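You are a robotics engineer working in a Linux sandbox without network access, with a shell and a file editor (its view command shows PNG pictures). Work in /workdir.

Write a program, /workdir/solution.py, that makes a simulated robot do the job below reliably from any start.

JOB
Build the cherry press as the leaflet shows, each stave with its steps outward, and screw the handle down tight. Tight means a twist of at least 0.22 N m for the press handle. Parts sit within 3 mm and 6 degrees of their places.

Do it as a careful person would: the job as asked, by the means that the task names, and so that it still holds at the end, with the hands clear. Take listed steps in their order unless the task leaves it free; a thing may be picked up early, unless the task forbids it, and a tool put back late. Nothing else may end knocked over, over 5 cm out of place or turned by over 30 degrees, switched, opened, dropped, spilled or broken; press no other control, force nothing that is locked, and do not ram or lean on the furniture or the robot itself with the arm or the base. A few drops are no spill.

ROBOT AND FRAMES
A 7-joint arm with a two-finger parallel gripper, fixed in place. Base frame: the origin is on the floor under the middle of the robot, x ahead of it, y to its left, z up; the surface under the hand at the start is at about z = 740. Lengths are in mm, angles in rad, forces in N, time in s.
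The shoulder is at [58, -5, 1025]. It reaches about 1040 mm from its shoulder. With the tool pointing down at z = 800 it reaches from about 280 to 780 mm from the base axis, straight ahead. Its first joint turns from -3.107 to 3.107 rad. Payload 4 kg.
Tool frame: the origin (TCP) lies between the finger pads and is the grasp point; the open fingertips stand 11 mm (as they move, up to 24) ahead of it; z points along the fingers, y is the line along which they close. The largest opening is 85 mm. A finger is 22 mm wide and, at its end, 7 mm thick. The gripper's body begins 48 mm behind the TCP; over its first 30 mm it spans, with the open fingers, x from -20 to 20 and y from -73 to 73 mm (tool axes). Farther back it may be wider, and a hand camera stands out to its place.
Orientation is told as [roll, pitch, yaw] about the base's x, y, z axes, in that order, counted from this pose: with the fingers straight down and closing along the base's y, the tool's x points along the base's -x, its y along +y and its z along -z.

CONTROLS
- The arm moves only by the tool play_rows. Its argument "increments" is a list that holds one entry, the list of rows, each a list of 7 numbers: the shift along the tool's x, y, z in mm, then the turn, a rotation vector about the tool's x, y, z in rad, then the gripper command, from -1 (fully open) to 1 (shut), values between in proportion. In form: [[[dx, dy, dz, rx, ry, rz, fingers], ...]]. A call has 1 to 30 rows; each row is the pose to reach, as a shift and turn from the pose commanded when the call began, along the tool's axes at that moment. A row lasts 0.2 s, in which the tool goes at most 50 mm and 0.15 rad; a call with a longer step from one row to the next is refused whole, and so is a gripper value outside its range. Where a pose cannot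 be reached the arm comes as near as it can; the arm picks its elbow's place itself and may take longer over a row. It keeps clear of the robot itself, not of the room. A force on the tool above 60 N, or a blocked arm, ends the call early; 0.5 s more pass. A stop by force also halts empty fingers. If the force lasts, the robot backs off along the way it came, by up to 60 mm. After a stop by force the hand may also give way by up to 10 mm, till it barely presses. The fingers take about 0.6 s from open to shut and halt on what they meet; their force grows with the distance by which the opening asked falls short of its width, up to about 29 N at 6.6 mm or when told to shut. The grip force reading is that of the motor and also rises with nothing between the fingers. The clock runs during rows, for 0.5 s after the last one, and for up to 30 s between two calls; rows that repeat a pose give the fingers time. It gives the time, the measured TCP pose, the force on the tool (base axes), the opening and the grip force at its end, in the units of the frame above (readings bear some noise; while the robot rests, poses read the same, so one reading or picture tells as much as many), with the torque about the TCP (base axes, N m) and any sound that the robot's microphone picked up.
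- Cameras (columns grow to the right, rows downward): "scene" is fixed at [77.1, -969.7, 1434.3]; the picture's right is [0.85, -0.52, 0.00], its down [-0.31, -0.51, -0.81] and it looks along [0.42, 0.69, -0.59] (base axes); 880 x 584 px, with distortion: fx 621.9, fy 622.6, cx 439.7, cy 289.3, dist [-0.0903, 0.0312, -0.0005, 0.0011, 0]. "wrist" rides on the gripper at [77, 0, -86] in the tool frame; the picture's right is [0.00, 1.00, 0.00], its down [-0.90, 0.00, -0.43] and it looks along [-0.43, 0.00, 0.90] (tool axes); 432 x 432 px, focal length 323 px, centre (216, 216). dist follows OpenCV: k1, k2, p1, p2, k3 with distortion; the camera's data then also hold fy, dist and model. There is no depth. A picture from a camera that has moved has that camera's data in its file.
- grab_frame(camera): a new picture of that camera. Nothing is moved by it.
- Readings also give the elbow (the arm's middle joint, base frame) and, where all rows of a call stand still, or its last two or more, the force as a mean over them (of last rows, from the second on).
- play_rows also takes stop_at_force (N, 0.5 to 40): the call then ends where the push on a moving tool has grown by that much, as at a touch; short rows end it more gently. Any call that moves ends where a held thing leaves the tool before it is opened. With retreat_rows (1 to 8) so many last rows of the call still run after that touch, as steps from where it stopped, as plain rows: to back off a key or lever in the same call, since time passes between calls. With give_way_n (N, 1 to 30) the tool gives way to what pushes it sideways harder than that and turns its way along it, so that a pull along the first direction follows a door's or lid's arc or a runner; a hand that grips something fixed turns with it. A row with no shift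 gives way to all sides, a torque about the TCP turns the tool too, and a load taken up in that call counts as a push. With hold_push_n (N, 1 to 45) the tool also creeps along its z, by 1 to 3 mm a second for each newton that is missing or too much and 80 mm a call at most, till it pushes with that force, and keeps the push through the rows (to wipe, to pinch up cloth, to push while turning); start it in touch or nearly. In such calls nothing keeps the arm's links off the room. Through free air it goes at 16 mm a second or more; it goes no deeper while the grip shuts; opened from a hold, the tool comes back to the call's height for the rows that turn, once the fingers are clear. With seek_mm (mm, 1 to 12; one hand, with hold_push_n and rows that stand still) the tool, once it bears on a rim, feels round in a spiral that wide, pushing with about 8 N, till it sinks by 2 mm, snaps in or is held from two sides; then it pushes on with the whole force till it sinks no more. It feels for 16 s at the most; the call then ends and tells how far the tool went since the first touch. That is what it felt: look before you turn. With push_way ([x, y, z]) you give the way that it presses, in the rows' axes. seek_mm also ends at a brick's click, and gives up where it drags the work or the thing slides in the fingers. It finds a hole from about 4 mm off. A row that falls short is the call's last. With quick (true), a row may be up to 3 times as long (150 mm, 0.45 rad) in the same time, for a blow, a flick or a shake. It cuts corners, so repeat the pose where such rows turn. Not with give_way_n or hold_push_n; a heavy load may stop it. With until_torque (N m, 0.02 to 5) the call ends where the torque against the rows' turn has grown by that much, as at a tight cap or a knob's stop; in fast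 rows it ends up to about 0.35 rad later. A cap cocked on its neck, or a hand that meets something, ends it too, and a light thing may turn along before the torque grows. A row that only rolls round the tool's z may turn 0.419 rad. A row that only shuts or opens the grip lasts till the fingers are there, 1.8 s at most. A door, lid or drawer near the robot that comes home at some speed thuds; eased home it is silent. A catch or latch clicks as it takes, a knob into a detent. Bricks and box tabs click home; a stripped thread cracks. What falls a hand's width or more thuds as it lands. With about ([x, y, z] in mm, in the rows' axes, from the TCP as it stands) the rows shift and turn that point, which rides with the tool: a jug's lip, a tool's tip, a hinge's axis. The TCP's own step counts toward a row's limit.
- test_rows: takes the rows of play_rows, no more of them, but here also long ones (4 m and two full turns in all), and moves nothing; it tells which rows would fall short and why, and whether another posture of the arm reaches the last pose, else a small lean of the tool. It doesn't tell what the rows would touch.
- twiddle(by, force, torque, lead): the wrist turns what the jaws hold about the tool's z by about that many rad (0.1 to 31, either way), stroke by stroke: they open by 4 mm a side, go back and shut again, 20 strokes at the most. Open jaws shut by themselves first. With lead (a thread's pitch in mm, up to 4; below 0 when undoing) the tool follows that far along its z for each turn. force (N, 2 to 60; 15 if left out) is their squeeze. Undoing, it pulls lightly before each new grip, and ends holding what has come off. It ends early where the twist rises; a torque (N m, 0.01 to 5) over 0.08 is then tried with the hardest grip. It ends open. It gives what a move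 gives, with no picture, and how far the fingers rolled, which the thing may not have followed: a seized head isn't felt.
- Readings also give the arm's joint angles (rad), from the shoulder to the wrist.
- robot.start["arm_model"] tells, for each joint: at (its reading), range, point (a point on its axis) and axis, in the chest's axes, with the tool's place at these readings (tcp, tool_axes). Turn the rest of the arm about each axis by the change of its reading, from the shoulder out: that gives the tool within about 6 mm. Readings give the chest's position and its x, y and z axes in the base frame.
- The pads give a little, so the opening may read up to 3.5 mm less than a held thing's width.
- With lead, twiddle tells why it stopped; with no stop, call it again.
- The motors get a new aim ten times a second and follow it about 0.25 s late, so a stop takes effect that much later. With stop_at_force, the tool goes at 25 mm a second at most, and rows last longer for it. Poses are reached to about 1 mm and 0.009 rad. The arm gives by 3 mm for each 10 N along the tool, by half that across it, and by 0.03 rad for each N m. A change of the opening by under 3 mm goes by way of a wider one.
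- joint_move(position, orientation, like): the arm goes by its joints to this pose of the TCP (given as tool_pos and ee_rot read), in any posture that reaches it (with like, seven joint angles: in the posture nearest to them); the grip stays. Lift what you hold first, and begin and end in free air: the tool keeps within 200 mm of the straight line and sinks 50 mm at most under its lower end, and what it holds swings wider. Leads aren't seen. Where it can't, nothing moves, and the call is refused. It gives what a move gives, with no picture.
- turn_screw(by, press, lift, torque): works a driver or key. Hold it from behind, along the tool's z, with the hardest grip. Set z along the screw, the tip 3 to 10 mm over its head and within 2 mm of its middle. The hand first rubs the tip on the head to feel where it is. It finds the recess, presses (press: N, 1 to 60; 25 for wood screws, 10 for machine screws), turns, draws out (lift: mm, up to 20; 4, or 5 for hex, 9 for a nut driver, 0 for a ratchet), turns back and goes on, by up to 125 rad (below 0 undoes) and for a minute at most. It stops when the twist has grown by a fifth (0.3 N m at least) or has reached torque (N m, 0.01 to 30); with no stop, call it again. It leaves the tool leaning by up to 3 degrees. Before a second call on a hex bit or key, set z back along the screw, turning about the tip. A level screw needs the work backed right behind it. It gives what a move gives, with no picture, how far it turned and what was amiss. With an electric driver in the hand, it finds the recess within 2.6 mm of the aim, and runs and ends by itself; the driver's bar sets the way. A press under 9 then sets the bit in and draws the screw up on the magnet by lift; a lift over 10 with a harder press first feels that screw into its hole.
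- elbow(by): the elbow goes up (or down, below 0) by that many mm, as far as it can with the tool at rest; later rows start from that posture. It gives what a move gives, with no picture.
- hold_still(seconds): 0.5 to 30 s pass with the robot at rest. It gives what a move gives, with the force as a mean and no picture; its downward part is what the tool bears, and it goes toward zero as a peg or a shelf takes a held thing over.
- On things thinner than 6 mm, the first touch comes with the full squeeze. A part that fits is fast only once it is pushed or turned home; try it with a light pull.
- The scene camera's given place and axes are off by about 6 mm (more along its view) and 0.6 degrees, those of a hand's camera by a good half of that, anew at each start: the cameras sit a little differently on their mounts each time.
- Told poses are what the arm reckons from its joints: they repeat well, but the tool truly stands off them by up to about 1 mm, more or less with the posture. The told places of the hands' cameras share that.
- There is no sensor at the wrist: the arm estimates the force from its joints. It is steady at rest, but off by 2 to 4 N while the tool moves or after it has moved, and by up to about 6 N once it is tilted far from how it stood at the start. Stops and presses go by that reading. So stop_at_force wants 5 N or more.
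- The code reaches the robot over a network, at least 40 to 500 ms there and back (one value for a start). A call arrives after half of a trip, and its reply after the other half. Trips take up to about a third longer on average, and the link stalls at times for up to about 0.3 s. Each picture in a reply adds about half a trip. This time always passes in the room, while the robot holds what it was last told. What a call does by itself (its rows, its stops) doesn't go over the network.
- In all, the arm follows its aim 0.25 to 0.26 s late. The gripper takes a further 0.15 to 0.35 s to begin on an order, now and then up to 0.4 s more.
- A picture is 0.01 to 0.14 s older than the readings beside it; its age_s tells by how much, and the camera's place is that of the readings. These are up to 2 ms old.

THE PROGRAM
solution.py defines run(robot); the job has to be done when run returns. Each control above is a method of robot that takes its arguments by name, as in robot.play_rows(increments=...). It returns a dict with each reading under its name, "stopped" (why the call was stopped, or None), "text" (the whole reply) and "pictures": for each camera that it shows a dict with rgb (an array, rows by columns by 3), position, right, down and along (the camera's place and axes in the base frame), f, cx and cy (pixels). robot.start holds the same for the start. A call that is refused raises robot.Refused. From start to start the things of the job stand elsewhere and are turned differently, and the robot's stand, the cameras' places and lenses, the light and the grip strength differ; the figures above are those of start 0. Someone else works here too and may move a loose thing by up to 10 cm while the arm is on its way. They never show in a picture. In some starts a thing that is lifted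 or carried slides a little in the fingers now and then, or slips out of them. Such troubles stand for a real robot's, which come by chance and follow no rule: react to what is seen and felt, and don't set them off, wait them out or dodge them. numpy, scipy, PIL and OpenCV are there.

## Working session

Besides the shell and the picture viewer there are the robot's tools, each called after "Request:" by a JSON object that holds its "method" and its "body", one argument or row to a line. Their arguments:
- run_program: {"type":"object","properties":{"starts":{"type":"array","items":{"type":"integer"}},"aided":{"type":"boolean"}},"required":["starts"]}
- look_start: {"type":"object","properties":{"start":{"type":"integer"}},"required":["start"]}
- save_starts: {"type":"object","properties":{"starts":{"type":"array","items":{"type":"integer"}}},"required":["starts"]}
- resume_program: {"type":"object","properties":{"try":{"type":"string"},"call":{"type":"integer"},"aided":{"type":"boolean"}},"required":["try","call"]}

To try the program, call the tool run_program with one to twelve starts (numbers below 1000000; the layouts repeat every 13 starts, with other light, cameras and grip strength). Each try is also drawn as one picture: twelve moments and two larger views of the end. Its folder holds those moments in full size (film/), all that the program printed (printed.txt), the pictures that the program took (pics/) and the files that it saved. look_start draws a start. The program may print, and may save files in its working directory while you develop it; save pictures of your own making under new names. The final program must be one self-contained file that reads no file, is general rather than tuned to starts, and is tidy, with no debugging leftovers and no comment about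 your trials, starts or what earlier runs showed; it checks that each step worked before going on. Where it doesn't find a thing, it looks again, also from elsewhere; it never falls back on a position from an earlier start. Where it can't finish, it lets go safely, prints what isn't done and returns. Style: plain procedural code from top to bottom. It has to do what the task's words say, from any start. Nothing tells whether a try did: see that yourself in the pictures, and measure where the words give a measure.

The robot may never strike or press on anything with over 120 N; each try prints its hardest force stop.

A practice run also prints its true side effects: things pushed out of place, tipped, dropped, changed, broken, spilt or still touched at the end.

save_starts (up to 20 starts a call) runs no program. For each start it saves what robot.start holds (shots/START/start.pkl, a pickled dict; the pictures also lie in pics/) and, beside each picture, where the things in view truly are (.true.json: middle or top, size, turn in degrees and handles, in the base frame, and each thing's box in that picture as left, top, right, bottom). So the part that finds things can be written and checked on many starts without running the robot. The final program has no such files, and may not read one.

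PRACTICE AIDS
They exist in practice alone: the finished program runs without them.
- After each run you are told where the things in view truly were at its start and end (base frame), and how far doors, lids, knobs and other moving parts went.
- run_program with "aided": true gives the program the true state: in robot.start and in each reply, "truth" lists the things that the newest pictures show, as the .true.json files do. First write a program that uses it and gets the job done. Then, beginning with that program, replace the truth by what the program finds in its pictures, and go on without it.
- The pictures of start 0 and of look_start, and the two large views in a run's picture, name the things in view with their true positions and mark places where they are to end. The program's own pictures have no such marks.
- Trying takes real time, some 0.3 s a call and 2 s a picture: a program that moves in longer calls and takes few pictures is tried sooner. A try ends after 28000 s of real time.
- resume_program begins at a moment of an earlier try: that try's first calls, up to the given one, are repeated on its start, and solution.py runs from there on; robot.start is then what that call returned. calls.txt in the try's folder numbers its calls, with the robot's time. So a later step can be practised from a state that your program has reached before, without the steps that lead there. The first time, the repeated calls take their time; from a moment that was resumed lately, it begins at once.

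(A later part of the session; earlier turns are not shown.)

View /workdir/v/a.png

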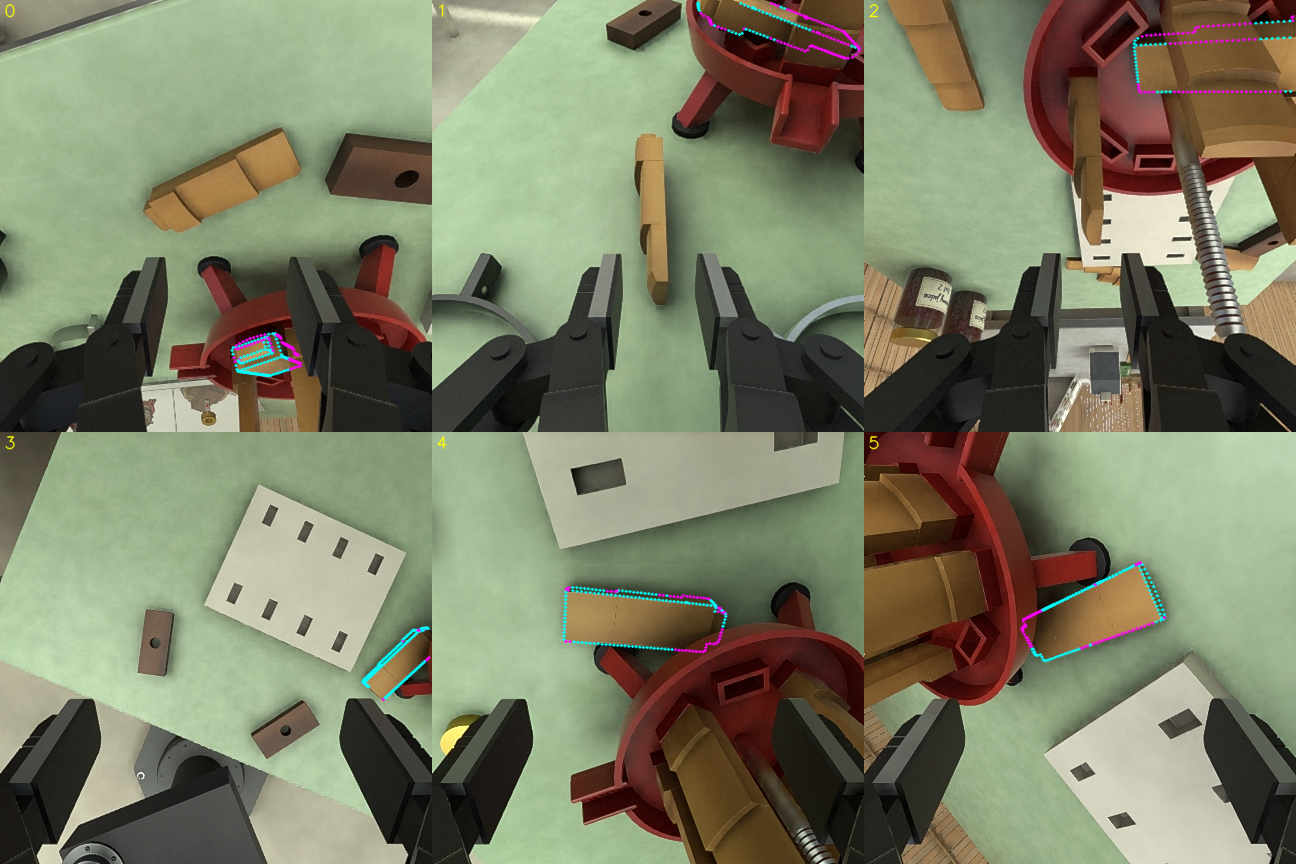

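```bash
cd /workdir && wc -l src/*.py && cat src/10_geometry.py src/20_models.py
```

```text
   96 src/10_geometry.py
  232 src/20_models.py
  200 src/30_fitting.py
  105 src/40_arm.py
  234 src/50_paths.py
  340 src/60_finding.py
  154 src/65_knowing.py
  300 src/70_grasps.py
   84 src/75_pushes.py
  211 src/80_skills.py
   99 src/90_main.py
 2055 total
"""Builds the cherry press as its leaflet shows and screws the handle down tight.

Every part is found by fitting a solid model of it to the edges in the hand camera's pictures.
Grasps and paths are searched for with a model of the arm and hand. A stave is picked up by its
width, stood in the rack, taken again by its top and pushed into the pan. Parts that lie badly are
first laid down at a better place. Poses are 4 x 4 matrices, lengths mm, angles rad.
"""
import functools
import itertools

import cv2
import numpy as np
from scipy import ndimage
from scipy.spatial import ConvexHull, cKDTree
from scipy.spatial.transform import Rotation

PI = np.pi
DEG = PI / 180
TABLE = 740.0

S = {}  # what is known of the robot and the table right now


# ---------------------------------------------------------------- poses

def shift(x=0.0, y=0.0, z=0.0):
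    T = np.eye(4)
    T[:3, 3] = x, y, z
    return T


def turn(x=0.0, y=0.0, z=0.0):
    """The pose that turns by this rotation vector."""
    T = np.eye(4)
    T[:3, :3] = cv2.Rodrigues(np.array([x, y, z], float))[0]
    return T


def frame(x, y, z, origin=(0, 0, 0)):
    T = np.eye(4)
    T[:3] = np.array([x, y, z, origin], float).T
    return T


def inverse(T):
    M = np.eye(4)
    M[:3, :3] = T[:3, :3].T
    M[:3, 3] = -T[:3, 3] @ T[:3, :3]
    return M


def apply(T, points):
    return np.asarray(points) @ T[:3, :3].T + T[:3, 3]


def length(v):
    return np.linalg.norm(v, axis=-1)


def unit(v):
    return np.asarray(v) / np.maximum(length(v), 1e-9)[..., None]


def wrap(angle):
    return (angle + PI) % (2 * PI) - PI


def rotation_vector(T):
    return Rotation.from_matrix(T[:3, :3]).as_rotvec()


def heading(v):
    return np.arctan2(v[1], v[0])


def tilt_of(T):
    return np.arccos(np.clip(T[2, 2], -1, 1))


def difference(A, B):
    """Distance and angle between two poses."""
    cosine = (np.sum(A[:3, :3] * B[:3, :3]) - 1) / 2
    return length(A[:3, 3] - B[:3, 3]), np.arccos(np.clip(cosine, -1, 1))


def between(A, B, count):
    """So many even steps from A to B, without A."""
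    D = inverse(A) @ B
    w = rotation_vector(D)
    return [A @ shift(*D[:3, 3] * k / count) @ turn(*w * k / count) for k in range(1, count + 1)]


def about(point, T):
    """The turn T, taken about a point."""
    return shift(*point) @ T @ shift(*-np.asarray(point))


# ---------------------------------------------------------------- solid models

GREEN, OAK, WALNUT, RED = (130, 150, 118), (152, 106, 60), (88, 58, 48), (128, 40, 38)
PALE, BLACK, STEEL, BRASS = (172, 165, 155), (45, 46, 44), (135, 138, 135), (175, 140, 50)
LIGHT_RED = (165, 70, 65)
BASKET = 48.0  # from the spindle's axis to the back of a stave
SPINDLE_TOP = 208.0
RACK_SLOTS = list(itertools.product((-55, 55), (-75, -25, 25, 75)))


def box(x0, x1, y0, y1, z0, z1):
    return np.array(list(itertools.product((x0, x1), (y0, y1), (z0, z1))), float)


def lathe(profile, sides=32):
    """Corners of a round body with this (radius, height) outline."""
    a = np.arange(sides) * 2 * PI / sides
    return np.vstack([np.c_[r * np.cos(a), r * np.sin(a), np.full(sides, z)] for r, z in profile])


def cylinder(radius, z0, z1, sides=32):
    return lathe([(radius, z0), (radius, z1)], sides)


def piece(colour, solid, *holes):
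    return colour, [solid, *holes]


def stave_section(thickness, z):
    x = np.linspace(-17, 17, 7)
    front = np.sqrt((BASKET + thickness) ** 2 - x ** 2) - BASKET
    return np.c_[np.r_[x, -17, 17], np.r_[front, 0, 0], np.full(9, z)]


def stave_shape():
    """x runs across it, y from its flat back to its steps, z from the tenon's tip to its top."""
    tenon = np.vstack([box(-12, 12, 4, 14, 3, 11), box(-10, 10, 6, 12, 0, 5)])
    levels = [[(18, 11), (18, 31)], [(14, 31), (14, 76)], [(10, 76), (10, 102.5), (7.5, 107)]]
    return [piece(OAK, tenon)] + [piece(OAK, np.vstack([stave_section(*s) for s in level])) for level in levels]


def pan_shape():
    """The origin is on the table under the spindle; the spout points along -y."""
    gutter = box(-10.6, 10.6, -121, -80, 50, 67)
    pieces = [piece(RED, lathe([(89.2, 43), (94, 66)], 48), lathe([(85.1, 50), (89, 66)], 48), gutter),
              piece(RED, box(-14, 14, -121, -86, 45.5, 64), gutter),
              piece(STEEL, lathe([(5.9, 50), (5.9, 205), (4.4, SPINDLE_TOP)], 20))]
    for k in range(8):
        T = turn(z=k * PI / 4) @ shift(y=57)
        pieces.append(piece(LIGHT_RED, apply(T, box(-16.1, 16.1, -8.8, 8.8, 50, 61.8)),
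                            apply(T, box(-12.5, 12.5, -5.55, 5.55, 50, 61.8))))
    for k in (1, 3, 5, 7):
        T = turn(z=k * PI / 4)
        pieces.append(piece(BLACK, apply(T @ shift(y=98), cylinder(14.5, 0, 5, 16))))
        pieces.append(piece(RED, apply(T, np.vstack([box(-8, 8, 89, 106, 4, 5), box(-8, 8, 66, 85, 43, 44)]))))
    return pieces


def rack_shape():
    slots = [box(-12.7, 12.7, -5.7, 5.7, 6, 17.8) + (x, y, 0) for x, y in RACK_SLOTS]
    return [piece(PALE, box(-85, 85, -105, 105, 0, 17.8), *slots)]


def hoop_shape(colour, radius):
    lugs = [piece(colour, box(radius - 1, radius + 24, -3.4, 3.4, 0, 15.6) * (side, 1, 1)) for side in (-1, 1)]
    return [piece(colour, cylinder(radius, 0, 16, 64), cylinder(radius - 3.3, 0, 16, 64))] + lugs


def plunger_shape():
    return [piece(OAK, cylinder(46, 0, 16, 48), cylinder(6.5, 0, 16, 20)),
            piece(OAK, cylinder(19, 16, 100), cylinder(6.5, 16, 100, 20))]


def handle_shape():
    bar = shift(z=24.3) @ turn(y=PI / 2)
    ball = lathe([(8 * np.sin(a), 8 * np.cos(a)) for a in np.linspace(0.2, PI - 0.2, 9)], 18)
    pieces = [piece(RED, cylinder(15, 0, 32), cylinder(6.2, 0, 32, 20))]
    for side in (-1, 1):
        pieces.append(piece(RED, apply(bar, cylinder(4.8, side * 14, side * 50, 18))))
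        pieces.append(piece(RED, ball + (side * 56, 0, 24.3)))
    return pieces


SHAPES = {"stave": stave_shape, "pan": pan_shape, "rack": rack_shape, "plunger": plunger_shape,
          "handle": handle_shape,
          "wide hoop": lambda: hoop_shape(BLACK, 66.5),
          "narrow hoop": lambda: hoop_shape(STEEL, 62.5),
          "block": lambda: [piece(WALNUT, box(-42, 42, -18, 18, 0, 16), cylinder(7, 0, 16, 20))],
          "collar": lambda: [piece(BRASS, cylinder(17, 0, 12), cylinder(7.5, 0, 12, 20))]}
SHINY = ("narrow hoop", "collar")


def fingertip(opening):
    """How far the fingertips stand ahead of the TCP."""
    return np.sqrt(57.5 ** 2 - (opening / 2 - 5.5) ** 2) - 33


def finger_bodies(opening):
    """Pad, finger, inner link and outer links on the tool's +y side."""
    half, tip = opening / 2, fingertip(opening)
    swing = 0.8 * (1 - opening / 85) - 0.13
    y, z = 30.6 + 31.8 * np.cos(swing), -83.5 + 31.8 * np.sin(swing)
    inner, outer = box(-1, 1, half + 2, half + 14, tip - 50, tip - 38), box(-1, 1, half + 20, half + 31, tip - 56, tip - 46)
    knuckle = np.vstack([inner, outer]) * (14, 1, 1)
    return [box(-11, 11, half, half + 7.5, tip - 37.5, tip),
            np.vstack([box(-8, 8, half + 5, half + 11, tip - 40, tip - 18), knuckle]),
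            np.vstack([inner * (20, 1, 1), box(-20, 20, 7, 21, -85, -71)]),
            np.vstack([knuckle, box(-14, 14, 8, 38, -90, -76), box(-14, 14, y - 9, y + 10, z - 8, z + 10)])]


def finger_shape(opening):
    """Both fingers, a little too large, for telling what they hide."""
    return [piece(BLACK, (body[:, None] + box(-1, 1, -0.6, 1, -1, 1)).reshape(-1, 3) * (1, side, 1))
            for body in finger_bodies(opening) for side in (-1, 1)]


def hand_shape(opening):
    """The fingers on the +y side, and the palm, wrist and cameras with some room around them."""
    rest = [box(-22, 22, -44, 44, -95, -63), lathe([(40, -84), (50, -105), (52, -330)], 12),
            np.vstack([box(56, 108, -20, 20, -120, -74), box(35, 70, -20, 20, -150, -120)]),
            box(30, 88, -54, 54, -182, -128), box(-64, -30, -24, 24, -142, -82)]
    return [piece(BLACK, body) for body in finger_bodies(opening) + rest]


def convex(points):
    """Planes of a convex body, and its edges with the normals of the faces on both sides."""
    hull = ConvexHull(points)
    planes, face = np.unique(hull.equations.round(5) + 0.0, axis=0, return_inverse=True)
    edges = []
    for i, (corners, neighbours) in enumerate(zip(hull.simplices, hull.neighbors)):
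        for k, j in enumerate(neighbours):
            if face[i] < face[j]:
                edges.append([points[corners[k - 1]], points[corners[k - 2]],
                              planes[face[i], :3], planes[face[j], :3]])
    return planes, np.array(edges)


def build(pieces, spacing=2.5):
    """A model: convex bodies with convex holes, and points along all of their edges."""
    planes, solids, holes, colours, edges, corners = [], [], [], [], [], []
    for colour, bodies in pieces:
        solids.append(len(planes))
        colours.append(colour)
        corners.append(bodies[0])
        for k, body in enumerate(bodies):
            faces, lines = convex(body)
            if k:
                holes.append((solids[-1], len(planes)))
                faces[:, 3] -= 0.02
                lines = lines[np.sum(lines[:, 2] * lines[:, 3], 1) < 0.92]
                lines[:, 3] = -lines[:, 2]
            planes.append(faces)
            edges.extend(lines)
    marks = []
    for a, b, left, right in edges:
        count = max(1, round(length(b - a) / spacing))
        marks += [[*a + (b - a) * (k + 0.5) / count, *(b - a) / count, *left, *right] for k in range(count)]
    marks, every = np.array(marks), np.vstack(corners)
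    middle = (every.min(0) + every.max(0)) / 2
    return dict(planes=np.vstack(planes).astype(np.float32), first=np.cumsum([0] + [len(p) for p in planes[:-1]]),
                solids=np.array(solids), holes=holes, colours=np.array(colours, float), corners=corners,
                marks=marks[:, :3], along=marks[:, 3:6], left=marks[:, 6:9], right=marks[:, 9:],
                hull=every[ConvexHull(every).vertices], low=every.min(0), high=every.max(0), middle=middle,
                radius=length(every - middle).max())


@functools.cache
def model_of(kind):
    return build(SHAPES[kind](), 4.0 if kind in ("pan", "rack") else 2.5)


@functools.cache
def finger_model(opening):
    return build(finger_shape(opening), 50.0)


@functools.cache
def hand_model(opening):
    return build(hand_shape(opening), 50.0)


@functools.cache
def skin_of(kind):
    """Points all over a part's surface."""
    model = model_of(kind)
    low, high = model["low"], model["high"]
    step = 6.0 if kind in ("pan", "rack") else 4.0
    grid = np.stack(np.meshgrid(*[np.linspace(a, b, int((b - a) / step) + 2) for a, b in zip(low, high)]), -1)
    grid = grid.reshape(-1, 3)
    depth = np.concatenate([distance_to(model, part) for part in np.array_split(grid, 20)])
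    marks = model["marks"][np.abs(distance_to(model, model["marks"])) < 0.1]
    points = np.vstack([marks, grid[(depth < 0.01) & (depth > -0.6 * step)]])
    return points[np.unique((points / (step / 2)).round(), axis=0, return_index=True)[1]]


def thing(kind, pose):
    return dict(kind=kind, pose=pose, model=model_of(kind))


def middle_of(item):
    return apply(item["pose"], item["model"]["middle"])


def cast(item, origin, rays):
    """For rays from one origin: the multiple of each at which it meets the thing, the normal and the colour there."""
    model, T = item["model"], item["pose"]
    normals = model["planes"][:, :3]
    slope = normals @ (rays @ T[:3, :3]).astype(np.float32).T
    slope[np.abs(slope) < 1e-7] = 1e-7
    at = (-(normals @ apply(inverse(T), origin) + model["planes"][:, 3])).astype(np.float32)[:, None] / slope
    falling = slope < 0
    enter = np.array([part.max(0) for part in np.split(np.where(falling, at, -np.inf), model["first"][1:])])
    leave = np.array([part.min(0) for part in np.split(np.where(falling, np.inf, at), model["first"][1:])])
    for solid, hole in model["holes"]:
        inside = (enter[hole] <= enter[solid]) & (enter[solid] < leave[hole])
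        enter[solid, inside] = leave[hole, inside]
    enter = np.where((enter < leave) & (enter > 0), enter, np.inf)[model["solids"]]
    reach = enter.min(0)
    face = (at == reach).argmax(0)
    facing = -np.sign(slope[face, np.arange(len(rays))])
    return reach, (normals[face] * facing[:, None]) @ T[:3, :3].T, model["colours"][enter.argmin(0)]


def distance_to(model, points):
    """Distance of points from a model's surface, below zero inside; too small off its corners."""
    heights = model["planes"][:, :3] @ np.asarray(points, np.float32).T + model["planes"][:, 3:]
    body = np.array([part.max(0) for part in np.split(heights, model["first"][1:])])
    for solid, hole in model["holes"]:
        body[solid] = np.maximum(body[solid], -body[hole])
    return body[model["solids"]].min(0)
```

```bash
cd /workdir && cat src/30_fitting.py src/40_arm.py
```

```text
# ---------------------------------------------------------------- fitting models to pictures

TOLD_MOUNT = frame((0, 1, 0), (-0.9026, 0, -0.4305), (-0.4305, 0, 0.9026), (77, 0, -86.1))
OPPONENT = np.array([[0.33, 0.33, 0.33], [1, -1, 0], [0.3, 0.3, -0.6]], np.float32)


def make_view(picture, opening=None):
    """A picture, its colours balanced on the table top. With an opening, it is the hand camera's."""
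    rgb = picture["rgb"].astype(np.float32)
    few = rgb[::4, ::4].reshape(-1, 3)
    r, g, b = few.T
    green = few[(g * g > 1.22 * r * b) & (g > 0.92 * r) & (b > 0.58 * g) & (g > 60)]
    key = "scene gain" if opening is None else "hand gain"
    if len(green) > 400:
        S[key] = np.array(GREEN, np.float32) / np.median(green, axis=0)
    rgb *= S.get(key, 1)
    camera = frame(picture["right"], picture["down"], picture["along"], picture["position"])
    camera[:3, :3] = Rotation.from_matrix(camera[:3, :3]).as_matrix()
    return dict(rgb=rgb, tones=cv2.GaussianBlur(rgb @ OPPONENT.T, (0, 0), 0.6), opening=opening,
                pose=camera if opening is None else camera @ inverse(TOLD_MOUNT), dist=picture.get("dist"),
                focal=np.array([picture["f"], picture.get("fy", picture["f"])]),
                centre=np.array([picture["cx"], picture["cy"]]) - 0.5)


def camera_of(view):
    return view["pose"] @ S["scene mount" if view["opening"] is None else "mount"]


def project(view, points):
    """Pixels of points, and whether they are in the picture."""
    local = apply(inverse(camera_of(view)), points)
    xy = local[..., :2] / np.maximum(local[..., 2:], 1.0)
    square = np.sum(xy ** 2, -1, keepdims=True)
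    if view["dist"] is not None:
        k1, k2, p1, p2, k3 = view["dist"]
        radial = 1 + square * (k1 + square * (k2 + square * k3))
        xy = xy * (radial + 2 * (xy @ [p2, p1])[..., None]) + square * [p2, p1]
    pixels = xy * view["focal"] + view["centre"]
    size = np.array(view["rgb"].shape[1::-1])
    return pixels, (local[..., 2] > 20) & (square[..., 0] < 2) & np.all((pixels > 2) & (pixels < size - 3), -1)


def sample(image, pixels):
    """An image's values at a two-dimensional array of pixels."""
    return cv2.remap(image, np.clip(pixels, -9, 2000).astype(np.float32), None, cv2.INTER_LINEAR,
                     borderMode=cv2.BORDER_REPLICATE)


def fingers_in(view):
    """The fingers in a view, and what they carried past."""
    if view["opening"] is None:
        return []
    return [dict(kind="hand", pose=view["pose"], model=finger_model(round(view["opening"])))] + view.get("carried", [])


def trace(items, origin, rays):
    """What rays meet first: how far along, which of the things (-1 for none), and the colour to be expected."""
    reach, owner = np.full(len(rays), np.inf), np.full(len(rays), -1)
    colour = np.tile(np.array(GREEN) * 0.85, (len(rays), 1))
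    ways = unit(rays)
    for k, item in enumerate(items):
        toward = middle_of(item) - origin
        near = np.flatnonzero(toward @ toward - (ways @ toward) ** 2 < item["model"]["radius"] ** 2)
        if len(near):
            at, normal, paint = cast(item, origin, rays[near])
            closer = at < reach[near]
            near = near[closer]
            reach[near], owner[near] = at[closer], k
            colour[near] = paint[closer] * np.clip(0.45 + 0.55 * normal[closer, 2:], 0.25, 1)
    return reach, owner, colour


def visible_edges(item, view, others):
    """The edge points of a thing that should show in a view, with the change of tone across each."""
    model, T, camera = item["model"], item["pose"], camera_of(view)
    eye = camera[:3, 3]
    sight = apply(inverse(T), eye) - model["marks"]
    left, right = np.sum(sight * model["left"], 1) > 0, np.sum(sight * model["right"], 1) > 0
    sharp = np.sum(model["left"] * model["right"], 1) < 0.92
    points = apply(T, model["marks"])
    index = np.flatnonzero(((left != right) | (sharp & left)) & project(view, points)[1])
    if len(index) < 4:
        return None
    rays = points[index] - eye
    depth = rays @ camera[:3, 2]
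    aside = unit(np.cross(rays, model["along"][index] @ T[:3, :3].T)) * (depth / view["focal"][0])[:, None]
    items = [item] + [other for other in others if other is not item] + fingers_in(view)
    reach, owner, colour = (np.split(a, 3) for a in trace(items, eye, np.vstack([rays, rays + aside, rays - aside])))
    change = (colour[1] - colour[2]) @ OPPONENT.T
    keep = (reach[0] > 1 - 0.8 / depth) & (length(change) > 9) & ((owner[1] == 0) | (owner[2] == 0))
    for k in (1, 2):
        keep &= (owner[k] == 0) | (reach[k] > 1 - 1.5 / depth)
    if keep.sum() < 4:
        return None
    return dict(index=index[keep], change=change[keep], outline=(owner[1] != owner[2])[keep])


def match_edges(item, view, edges, span):
    """Looks across each edge point, so many pixels far, for the like edge in the picture."""
    model, T = item["model"], item["pose"]
    points = apply(T, model["marks"][edges["index"]])
    pixels = project(view, points)[0]
    along = project(view, points + model["along"][edges["index"]] @ T[:3, :3].T)[0] - pixels
    tangent = unit(along)
    normal = np.c_[-tangent[:, 1], tangent[:, 0]]
    step = 0.5 if span < 5 else 1.0
    offsets = np.arange(-np.ceil(span / step) - 2, np.ceil(span / step) + 3) * step
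    line = pixels[:, None] + offsets[:, None] * normal[:, None]
    tones = sum(sample(view["tones"], line + k * tangent[:, None]) for k in (-1.3, 0, 1.3)) / 3
    slope = (tones[:, 2:] - tones[:, :-2]) / (2 * step) * (140 / (tones[:, 1:-1, :1] + 40))
    if item["kind"] in SHINY:
        strength = length(slope)
    else:
        strength = np.maximum(np.einsum("nkc,nc->nk", slope, unit(edges["change"])), 0.15 * length(slope))
    before, here, after = strength[:, :-2], strength[:, 1:-1], strength[:, 2:]
    offsets = offsets[2:-2]
    merit = np.where((here >= before) & (here > after), here * np.exp(-0.7 * (offsets / span) ** 2), 0)
    best = np.arange(len(points)), merit.argmax(1)
    bend = np.minimum(before[best] + after[best] - 2 * here[best], -1e-6)
    miss = offsets[best[1]] + step * np.clip(0.5 * (before[best] - after[best]) / bend, -0.5, 0.5)
    wanted = np.clip(0.12 * length(edges["change"]), 3, 7)
    found = np.clip((here[best] - 1.2) / wanted, 0, 1) * (merit[best] > 0)
    weight = np.minimum(length(along), 6) / 4 * np.clip(length(edges["change"]) / 35, 0, 1)
    return dict(points=points, pixels=pixels, normal=normal, miss=miss, found=found, weight=weight)


def edge_equations(item, view, match, span):
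    """Weighted linear equations for a small move of the thing (base axes) and of the camera (its own axes)."""
    camera = camera_of(view)
    local = apply(inverse(camera), match["points"])
    pull = match["normal"] * view["focal"] / local[:, 2:]
    pull = np.c_[pull, -np.sum(pull * local[:, :2], 1) / local[:, 2]]
    world = pull @ camera[:3, :3].T
    rows = np.c_[world, np.cross(match["points"] - middle_of(item), world), -pull, -np.cross(local, pull)]
    scale = max(0.5, span / 3)
    weight = match["weight"] * match["found"] / (1 + (match["miss"] / scale) ** 2) ** 2 / scale ** 2
    return rows.T @ (rows * weight[:, None]), rows.T @ (weight * match["miss"])


def table_equations(item):
    """Equations that keep a thing from sinking into the table."""
    points = apply(item["pose"], item["model"]["hull"])
    points = points[points[:, 2] < TABLE - 0.3]
    rows = np.c_[points * 0 + [0, 0, 1], np.cross(points - middle_of(item), [0, 0, 1])]
    weight = 30 / max(1, len(points))
    return weight * rows.T @ rows, weight * rows.T @ (TABLE - 0.3 - points[:, 2])


def leeway(shifts, turns, axes=None):
    """How firmly a pose is believed: from the likely errors along and about some axes (else the base's)."""
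    R = np.kron(np.eye(2), np.eye(3) if axes is None else axes[:3, :3])
    return R @ np.diag(1 / np.r_[shifts, turns] ** 2) @ R.T


FLAT = leeway((30, 30, 0.05), (1e-4, 1e-4, 0.5))
FREE = leeway((15, 15, 8), (0.2, 0.2, 0.3))
FIXED = leeway((1e-3, 1e-3, 1e-3), (1e-5, 1e-5, 1e-5))


def fit(items, views, spans, firmness=FLAT, others=(), calibrate=None):
    """Moves things, and the camera mount named by calibrate, until their edges lie on those in the views."""
    size = 6 * len(items) + 6
    prior = np.kron(np.eye(len(items) + 1), firmness)
    prior[-6:, -6:] = leeway((4, 4, 4), (0.01, 0.01, 0.01)) * (1 if calibrate else 1e12)
    moved = np.zeros(size)
    scene = list(items) + [other for other in others if all(other is not item for item in items)]
    for span in spans:
        pairs = [(k, view, visible_edges(item, view, scene)) for k, item in enumerate(items) for view in views]
        for _ in range(3):
            A, b = prior.copy(), -prior @ moved
            for k, view, edges in pairs:
                if edges is not None:
                    square, side = edge_equations(items[k], view, match_edges(items[k], view, edges, span), span)
                    own = np.r_[6 * k:6 * k + 6, size - 6:size]
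                    A[np.ix_(own, own)] += square
                    b[own] += side
            for k, item in enumerate(items):
                square, side = table_equations(item)
                A[6 * k:6 * k + 6, 6 * k:6 * k + 6] += square
                b[6 * k:6 * k + 6] += side
            change = np.linalg.solve(A, b)
            moved += change
            for item, step in zip(items, change.reshape(-1, 6)):
                item["pose"] = shift(*step[:3]) @ about(middle_of(item), turn(*step[3:])) @ item["pose"]
            if calibrate:
                S[calibrate] = S[calibrate] @ shift(*change[-6:-3]) @ turn(*change[-3:])


def support(item, views, others=()):
    """How much of a thing's edges is found in the views just where it should be, and how much should show."""
    seen = due = 0.0
    for view in views:
        edges = visible_edges(item, view, others)
        if edges is not None:
            match = match_edges(item, view, edges, 2.5)
            seen += np.sum(match["weight"] * match["found"] * np.exp(-(match["miss"] / 1.5) ** 2))
            due += match["weight"].sum()
    return seen, due


# ---------------------------------------------------------------- the arm

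JOINT_LOW = np.array([-2.6, -0.9, 0.16, -2.7, 0.28, -2.97])  # joints 1, 2, 4, 5, 6, 7; joint 3 stays at zero
JOINT_HIGH = np.array([2.6, 1.75, 2.42, 2.7, 1.97, 2.97])
DOWN = frame((-1, 0, 0), (0, 1, 0), (0, 0, -1))


def learn_arm(start):
    points = np.array(start["arm_model"]["point"] + [start["arm_model"]["tcp"]]) + start["chest position"]
    S["shoulder"] = np.r_[points[0, :2], points[1, 2]]
    S["links"] = length(points[[3, 5, 7]] - points[[1, 3, 5]])


def joints_for(T, slack=0.0):
    """The posture with the elbow up that reaches a tool pose, or None."""
    upper, fore, hand = S["links"]
    wrist = T[:3, 3] - hand * T[:3, 2] - S["shoulder"]
    cosine = (wrist @ wrist - upper ** 2 - fore ** 2) / (2 * upper * fore)
    if abs(cosine) >= 1 or np.hypot(*wrist[:2]) < 170 - 200 * slack:
        return None
    elbow, base = np.arccos(cosine), heading(wrist)
    lift = np.arctan2(np.hypot(*wrist[:2]), wrist[2]) - np.arctan2(fore * np.sin(elbow), upper + fore * cosine)
    M = (turn(z=base) @ turn(y=lift + elbow))[:3, :3].T @ T[:3, :3]
    q = np.array([base, lift, elbow, -heading(M[:, 2]), np.arccos(np.clip(M[2, 2], -1, 1)), heading(M[2])])
    return q if np.all((q > JOINT_LOW - slack) & (q < JOINT_HIGH + slack)) else None


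def pose_for(q):
    """Tool pose, elbow and wrist for a posture."""
    upper, fore, hand = S["links"]
    elbow = shift(*S["shoulder"]) @ turn(z=q[0]) @ turn(y=q[1]) @ shift(z=upper)
    wrist = elbow @ turn(y=q[2]) @ shift(z=fore)
    return wrist @ turn(z=-q[3]) @ turn(y=q[4]) @ turn(z=PI - q[5]) @ shift(z=hand), elbow[:3, 3], wrist[:3, 3]


def strain(q):
    """Grows as a posture nears the end of a joint."""
    return np.sum(np.maximum(0, 1 - np.minimum(q - JOINT_LOW, JOINT_HIGH - q) / 0.3) ** 2)


def joints_now():
    return np.delete(S["reply"]["joint angles"], 2)


def note(reply):
    T = shift(*reply["tool_pos"])
    T[:3, :3] = Rotation.from_euler("xyz", reply["ee_rot"]).as_matrix()
    S.update(reply=reply, tool=T @ DOWN, opening=reply["grip_width"])
    return reply


def play(poses, **options):
    """Takes the tool through poses, one to a row. Tells whether it got to the end unhindered."""
    for first in range(0, len(poses), 30):
        steps = [inverse(S["aim"]) @ T for T in poses[first:first + 30]]
        rows = [[*map(float, D[:3, 3]), *map(float, rotation_vector(D)), S["fingers"]] for D in steps]
        reply = note(S["robot"].play_rows(increments=[rows], **options))
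        S["aim"] = poses[first + len(rows) - 1]
        gap, angle = difference(S["tool"], S["aim"])
        if reply["stopped"] or gap > 3 + 0.6 * length(reply["force"]) or angle > 0.03 + 0.05 * length(reply["moment"]):
            S["aim"] = S["tool"]
            return False
    return True


def paced(poses, speed=1.0):
    """Rows along a fine chain of poses, starting and ending gently."""
    effort = [max(gap / 43, angle / 0.118, 1e-6) for gap, angle in map(difference, poses, poses[1:])]
    done = np.r_[0, np.cumsum(effort)] / speed
    for count in itertools.count(1):
        steps = np.minimum(1, 0.35 * np.minimum(np.arange(count) + 1, count - np.arange(count)))
        if steps.sum() >= done[-1]:
            break
    rows = []
    for place in np.interp(np.cumsum(steps) / steps.sum() * done[-1], done, np.arange(len(poses))):
        k = min(int(place), len(poses) - 2)
        D = inverse(poses[k]) @ poses[k + 1]
        rows.append(poses[k] @ shift(*D[:3, 3] * (place - k)) @ turn(*rotation_vector(D) * (place - k)))
    return rows


def glide(T, speed=1.0, **options):
    """A straight move of the tool."""
    return play(paced([S["aim"], T], speed), **options)


def aim_fingers(opening):
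    S["fingers"] = float(np.clip(1 - opening / 42.5, -1, 1))


def set_fingers(opening):
    aim_fingers(opening)
    play([S["aim"]] * 2)


def snapshot():
    view = make_view(S["robot"].grab_frame(camera="wrist")["pictures"]["wrist"], S["opening"])
    S["tool"] = view["pose"]
    return view


def scene_view():
    return make_view(S["robot"].grab_frame(camera="scene")["pictures"]["scene"])
```

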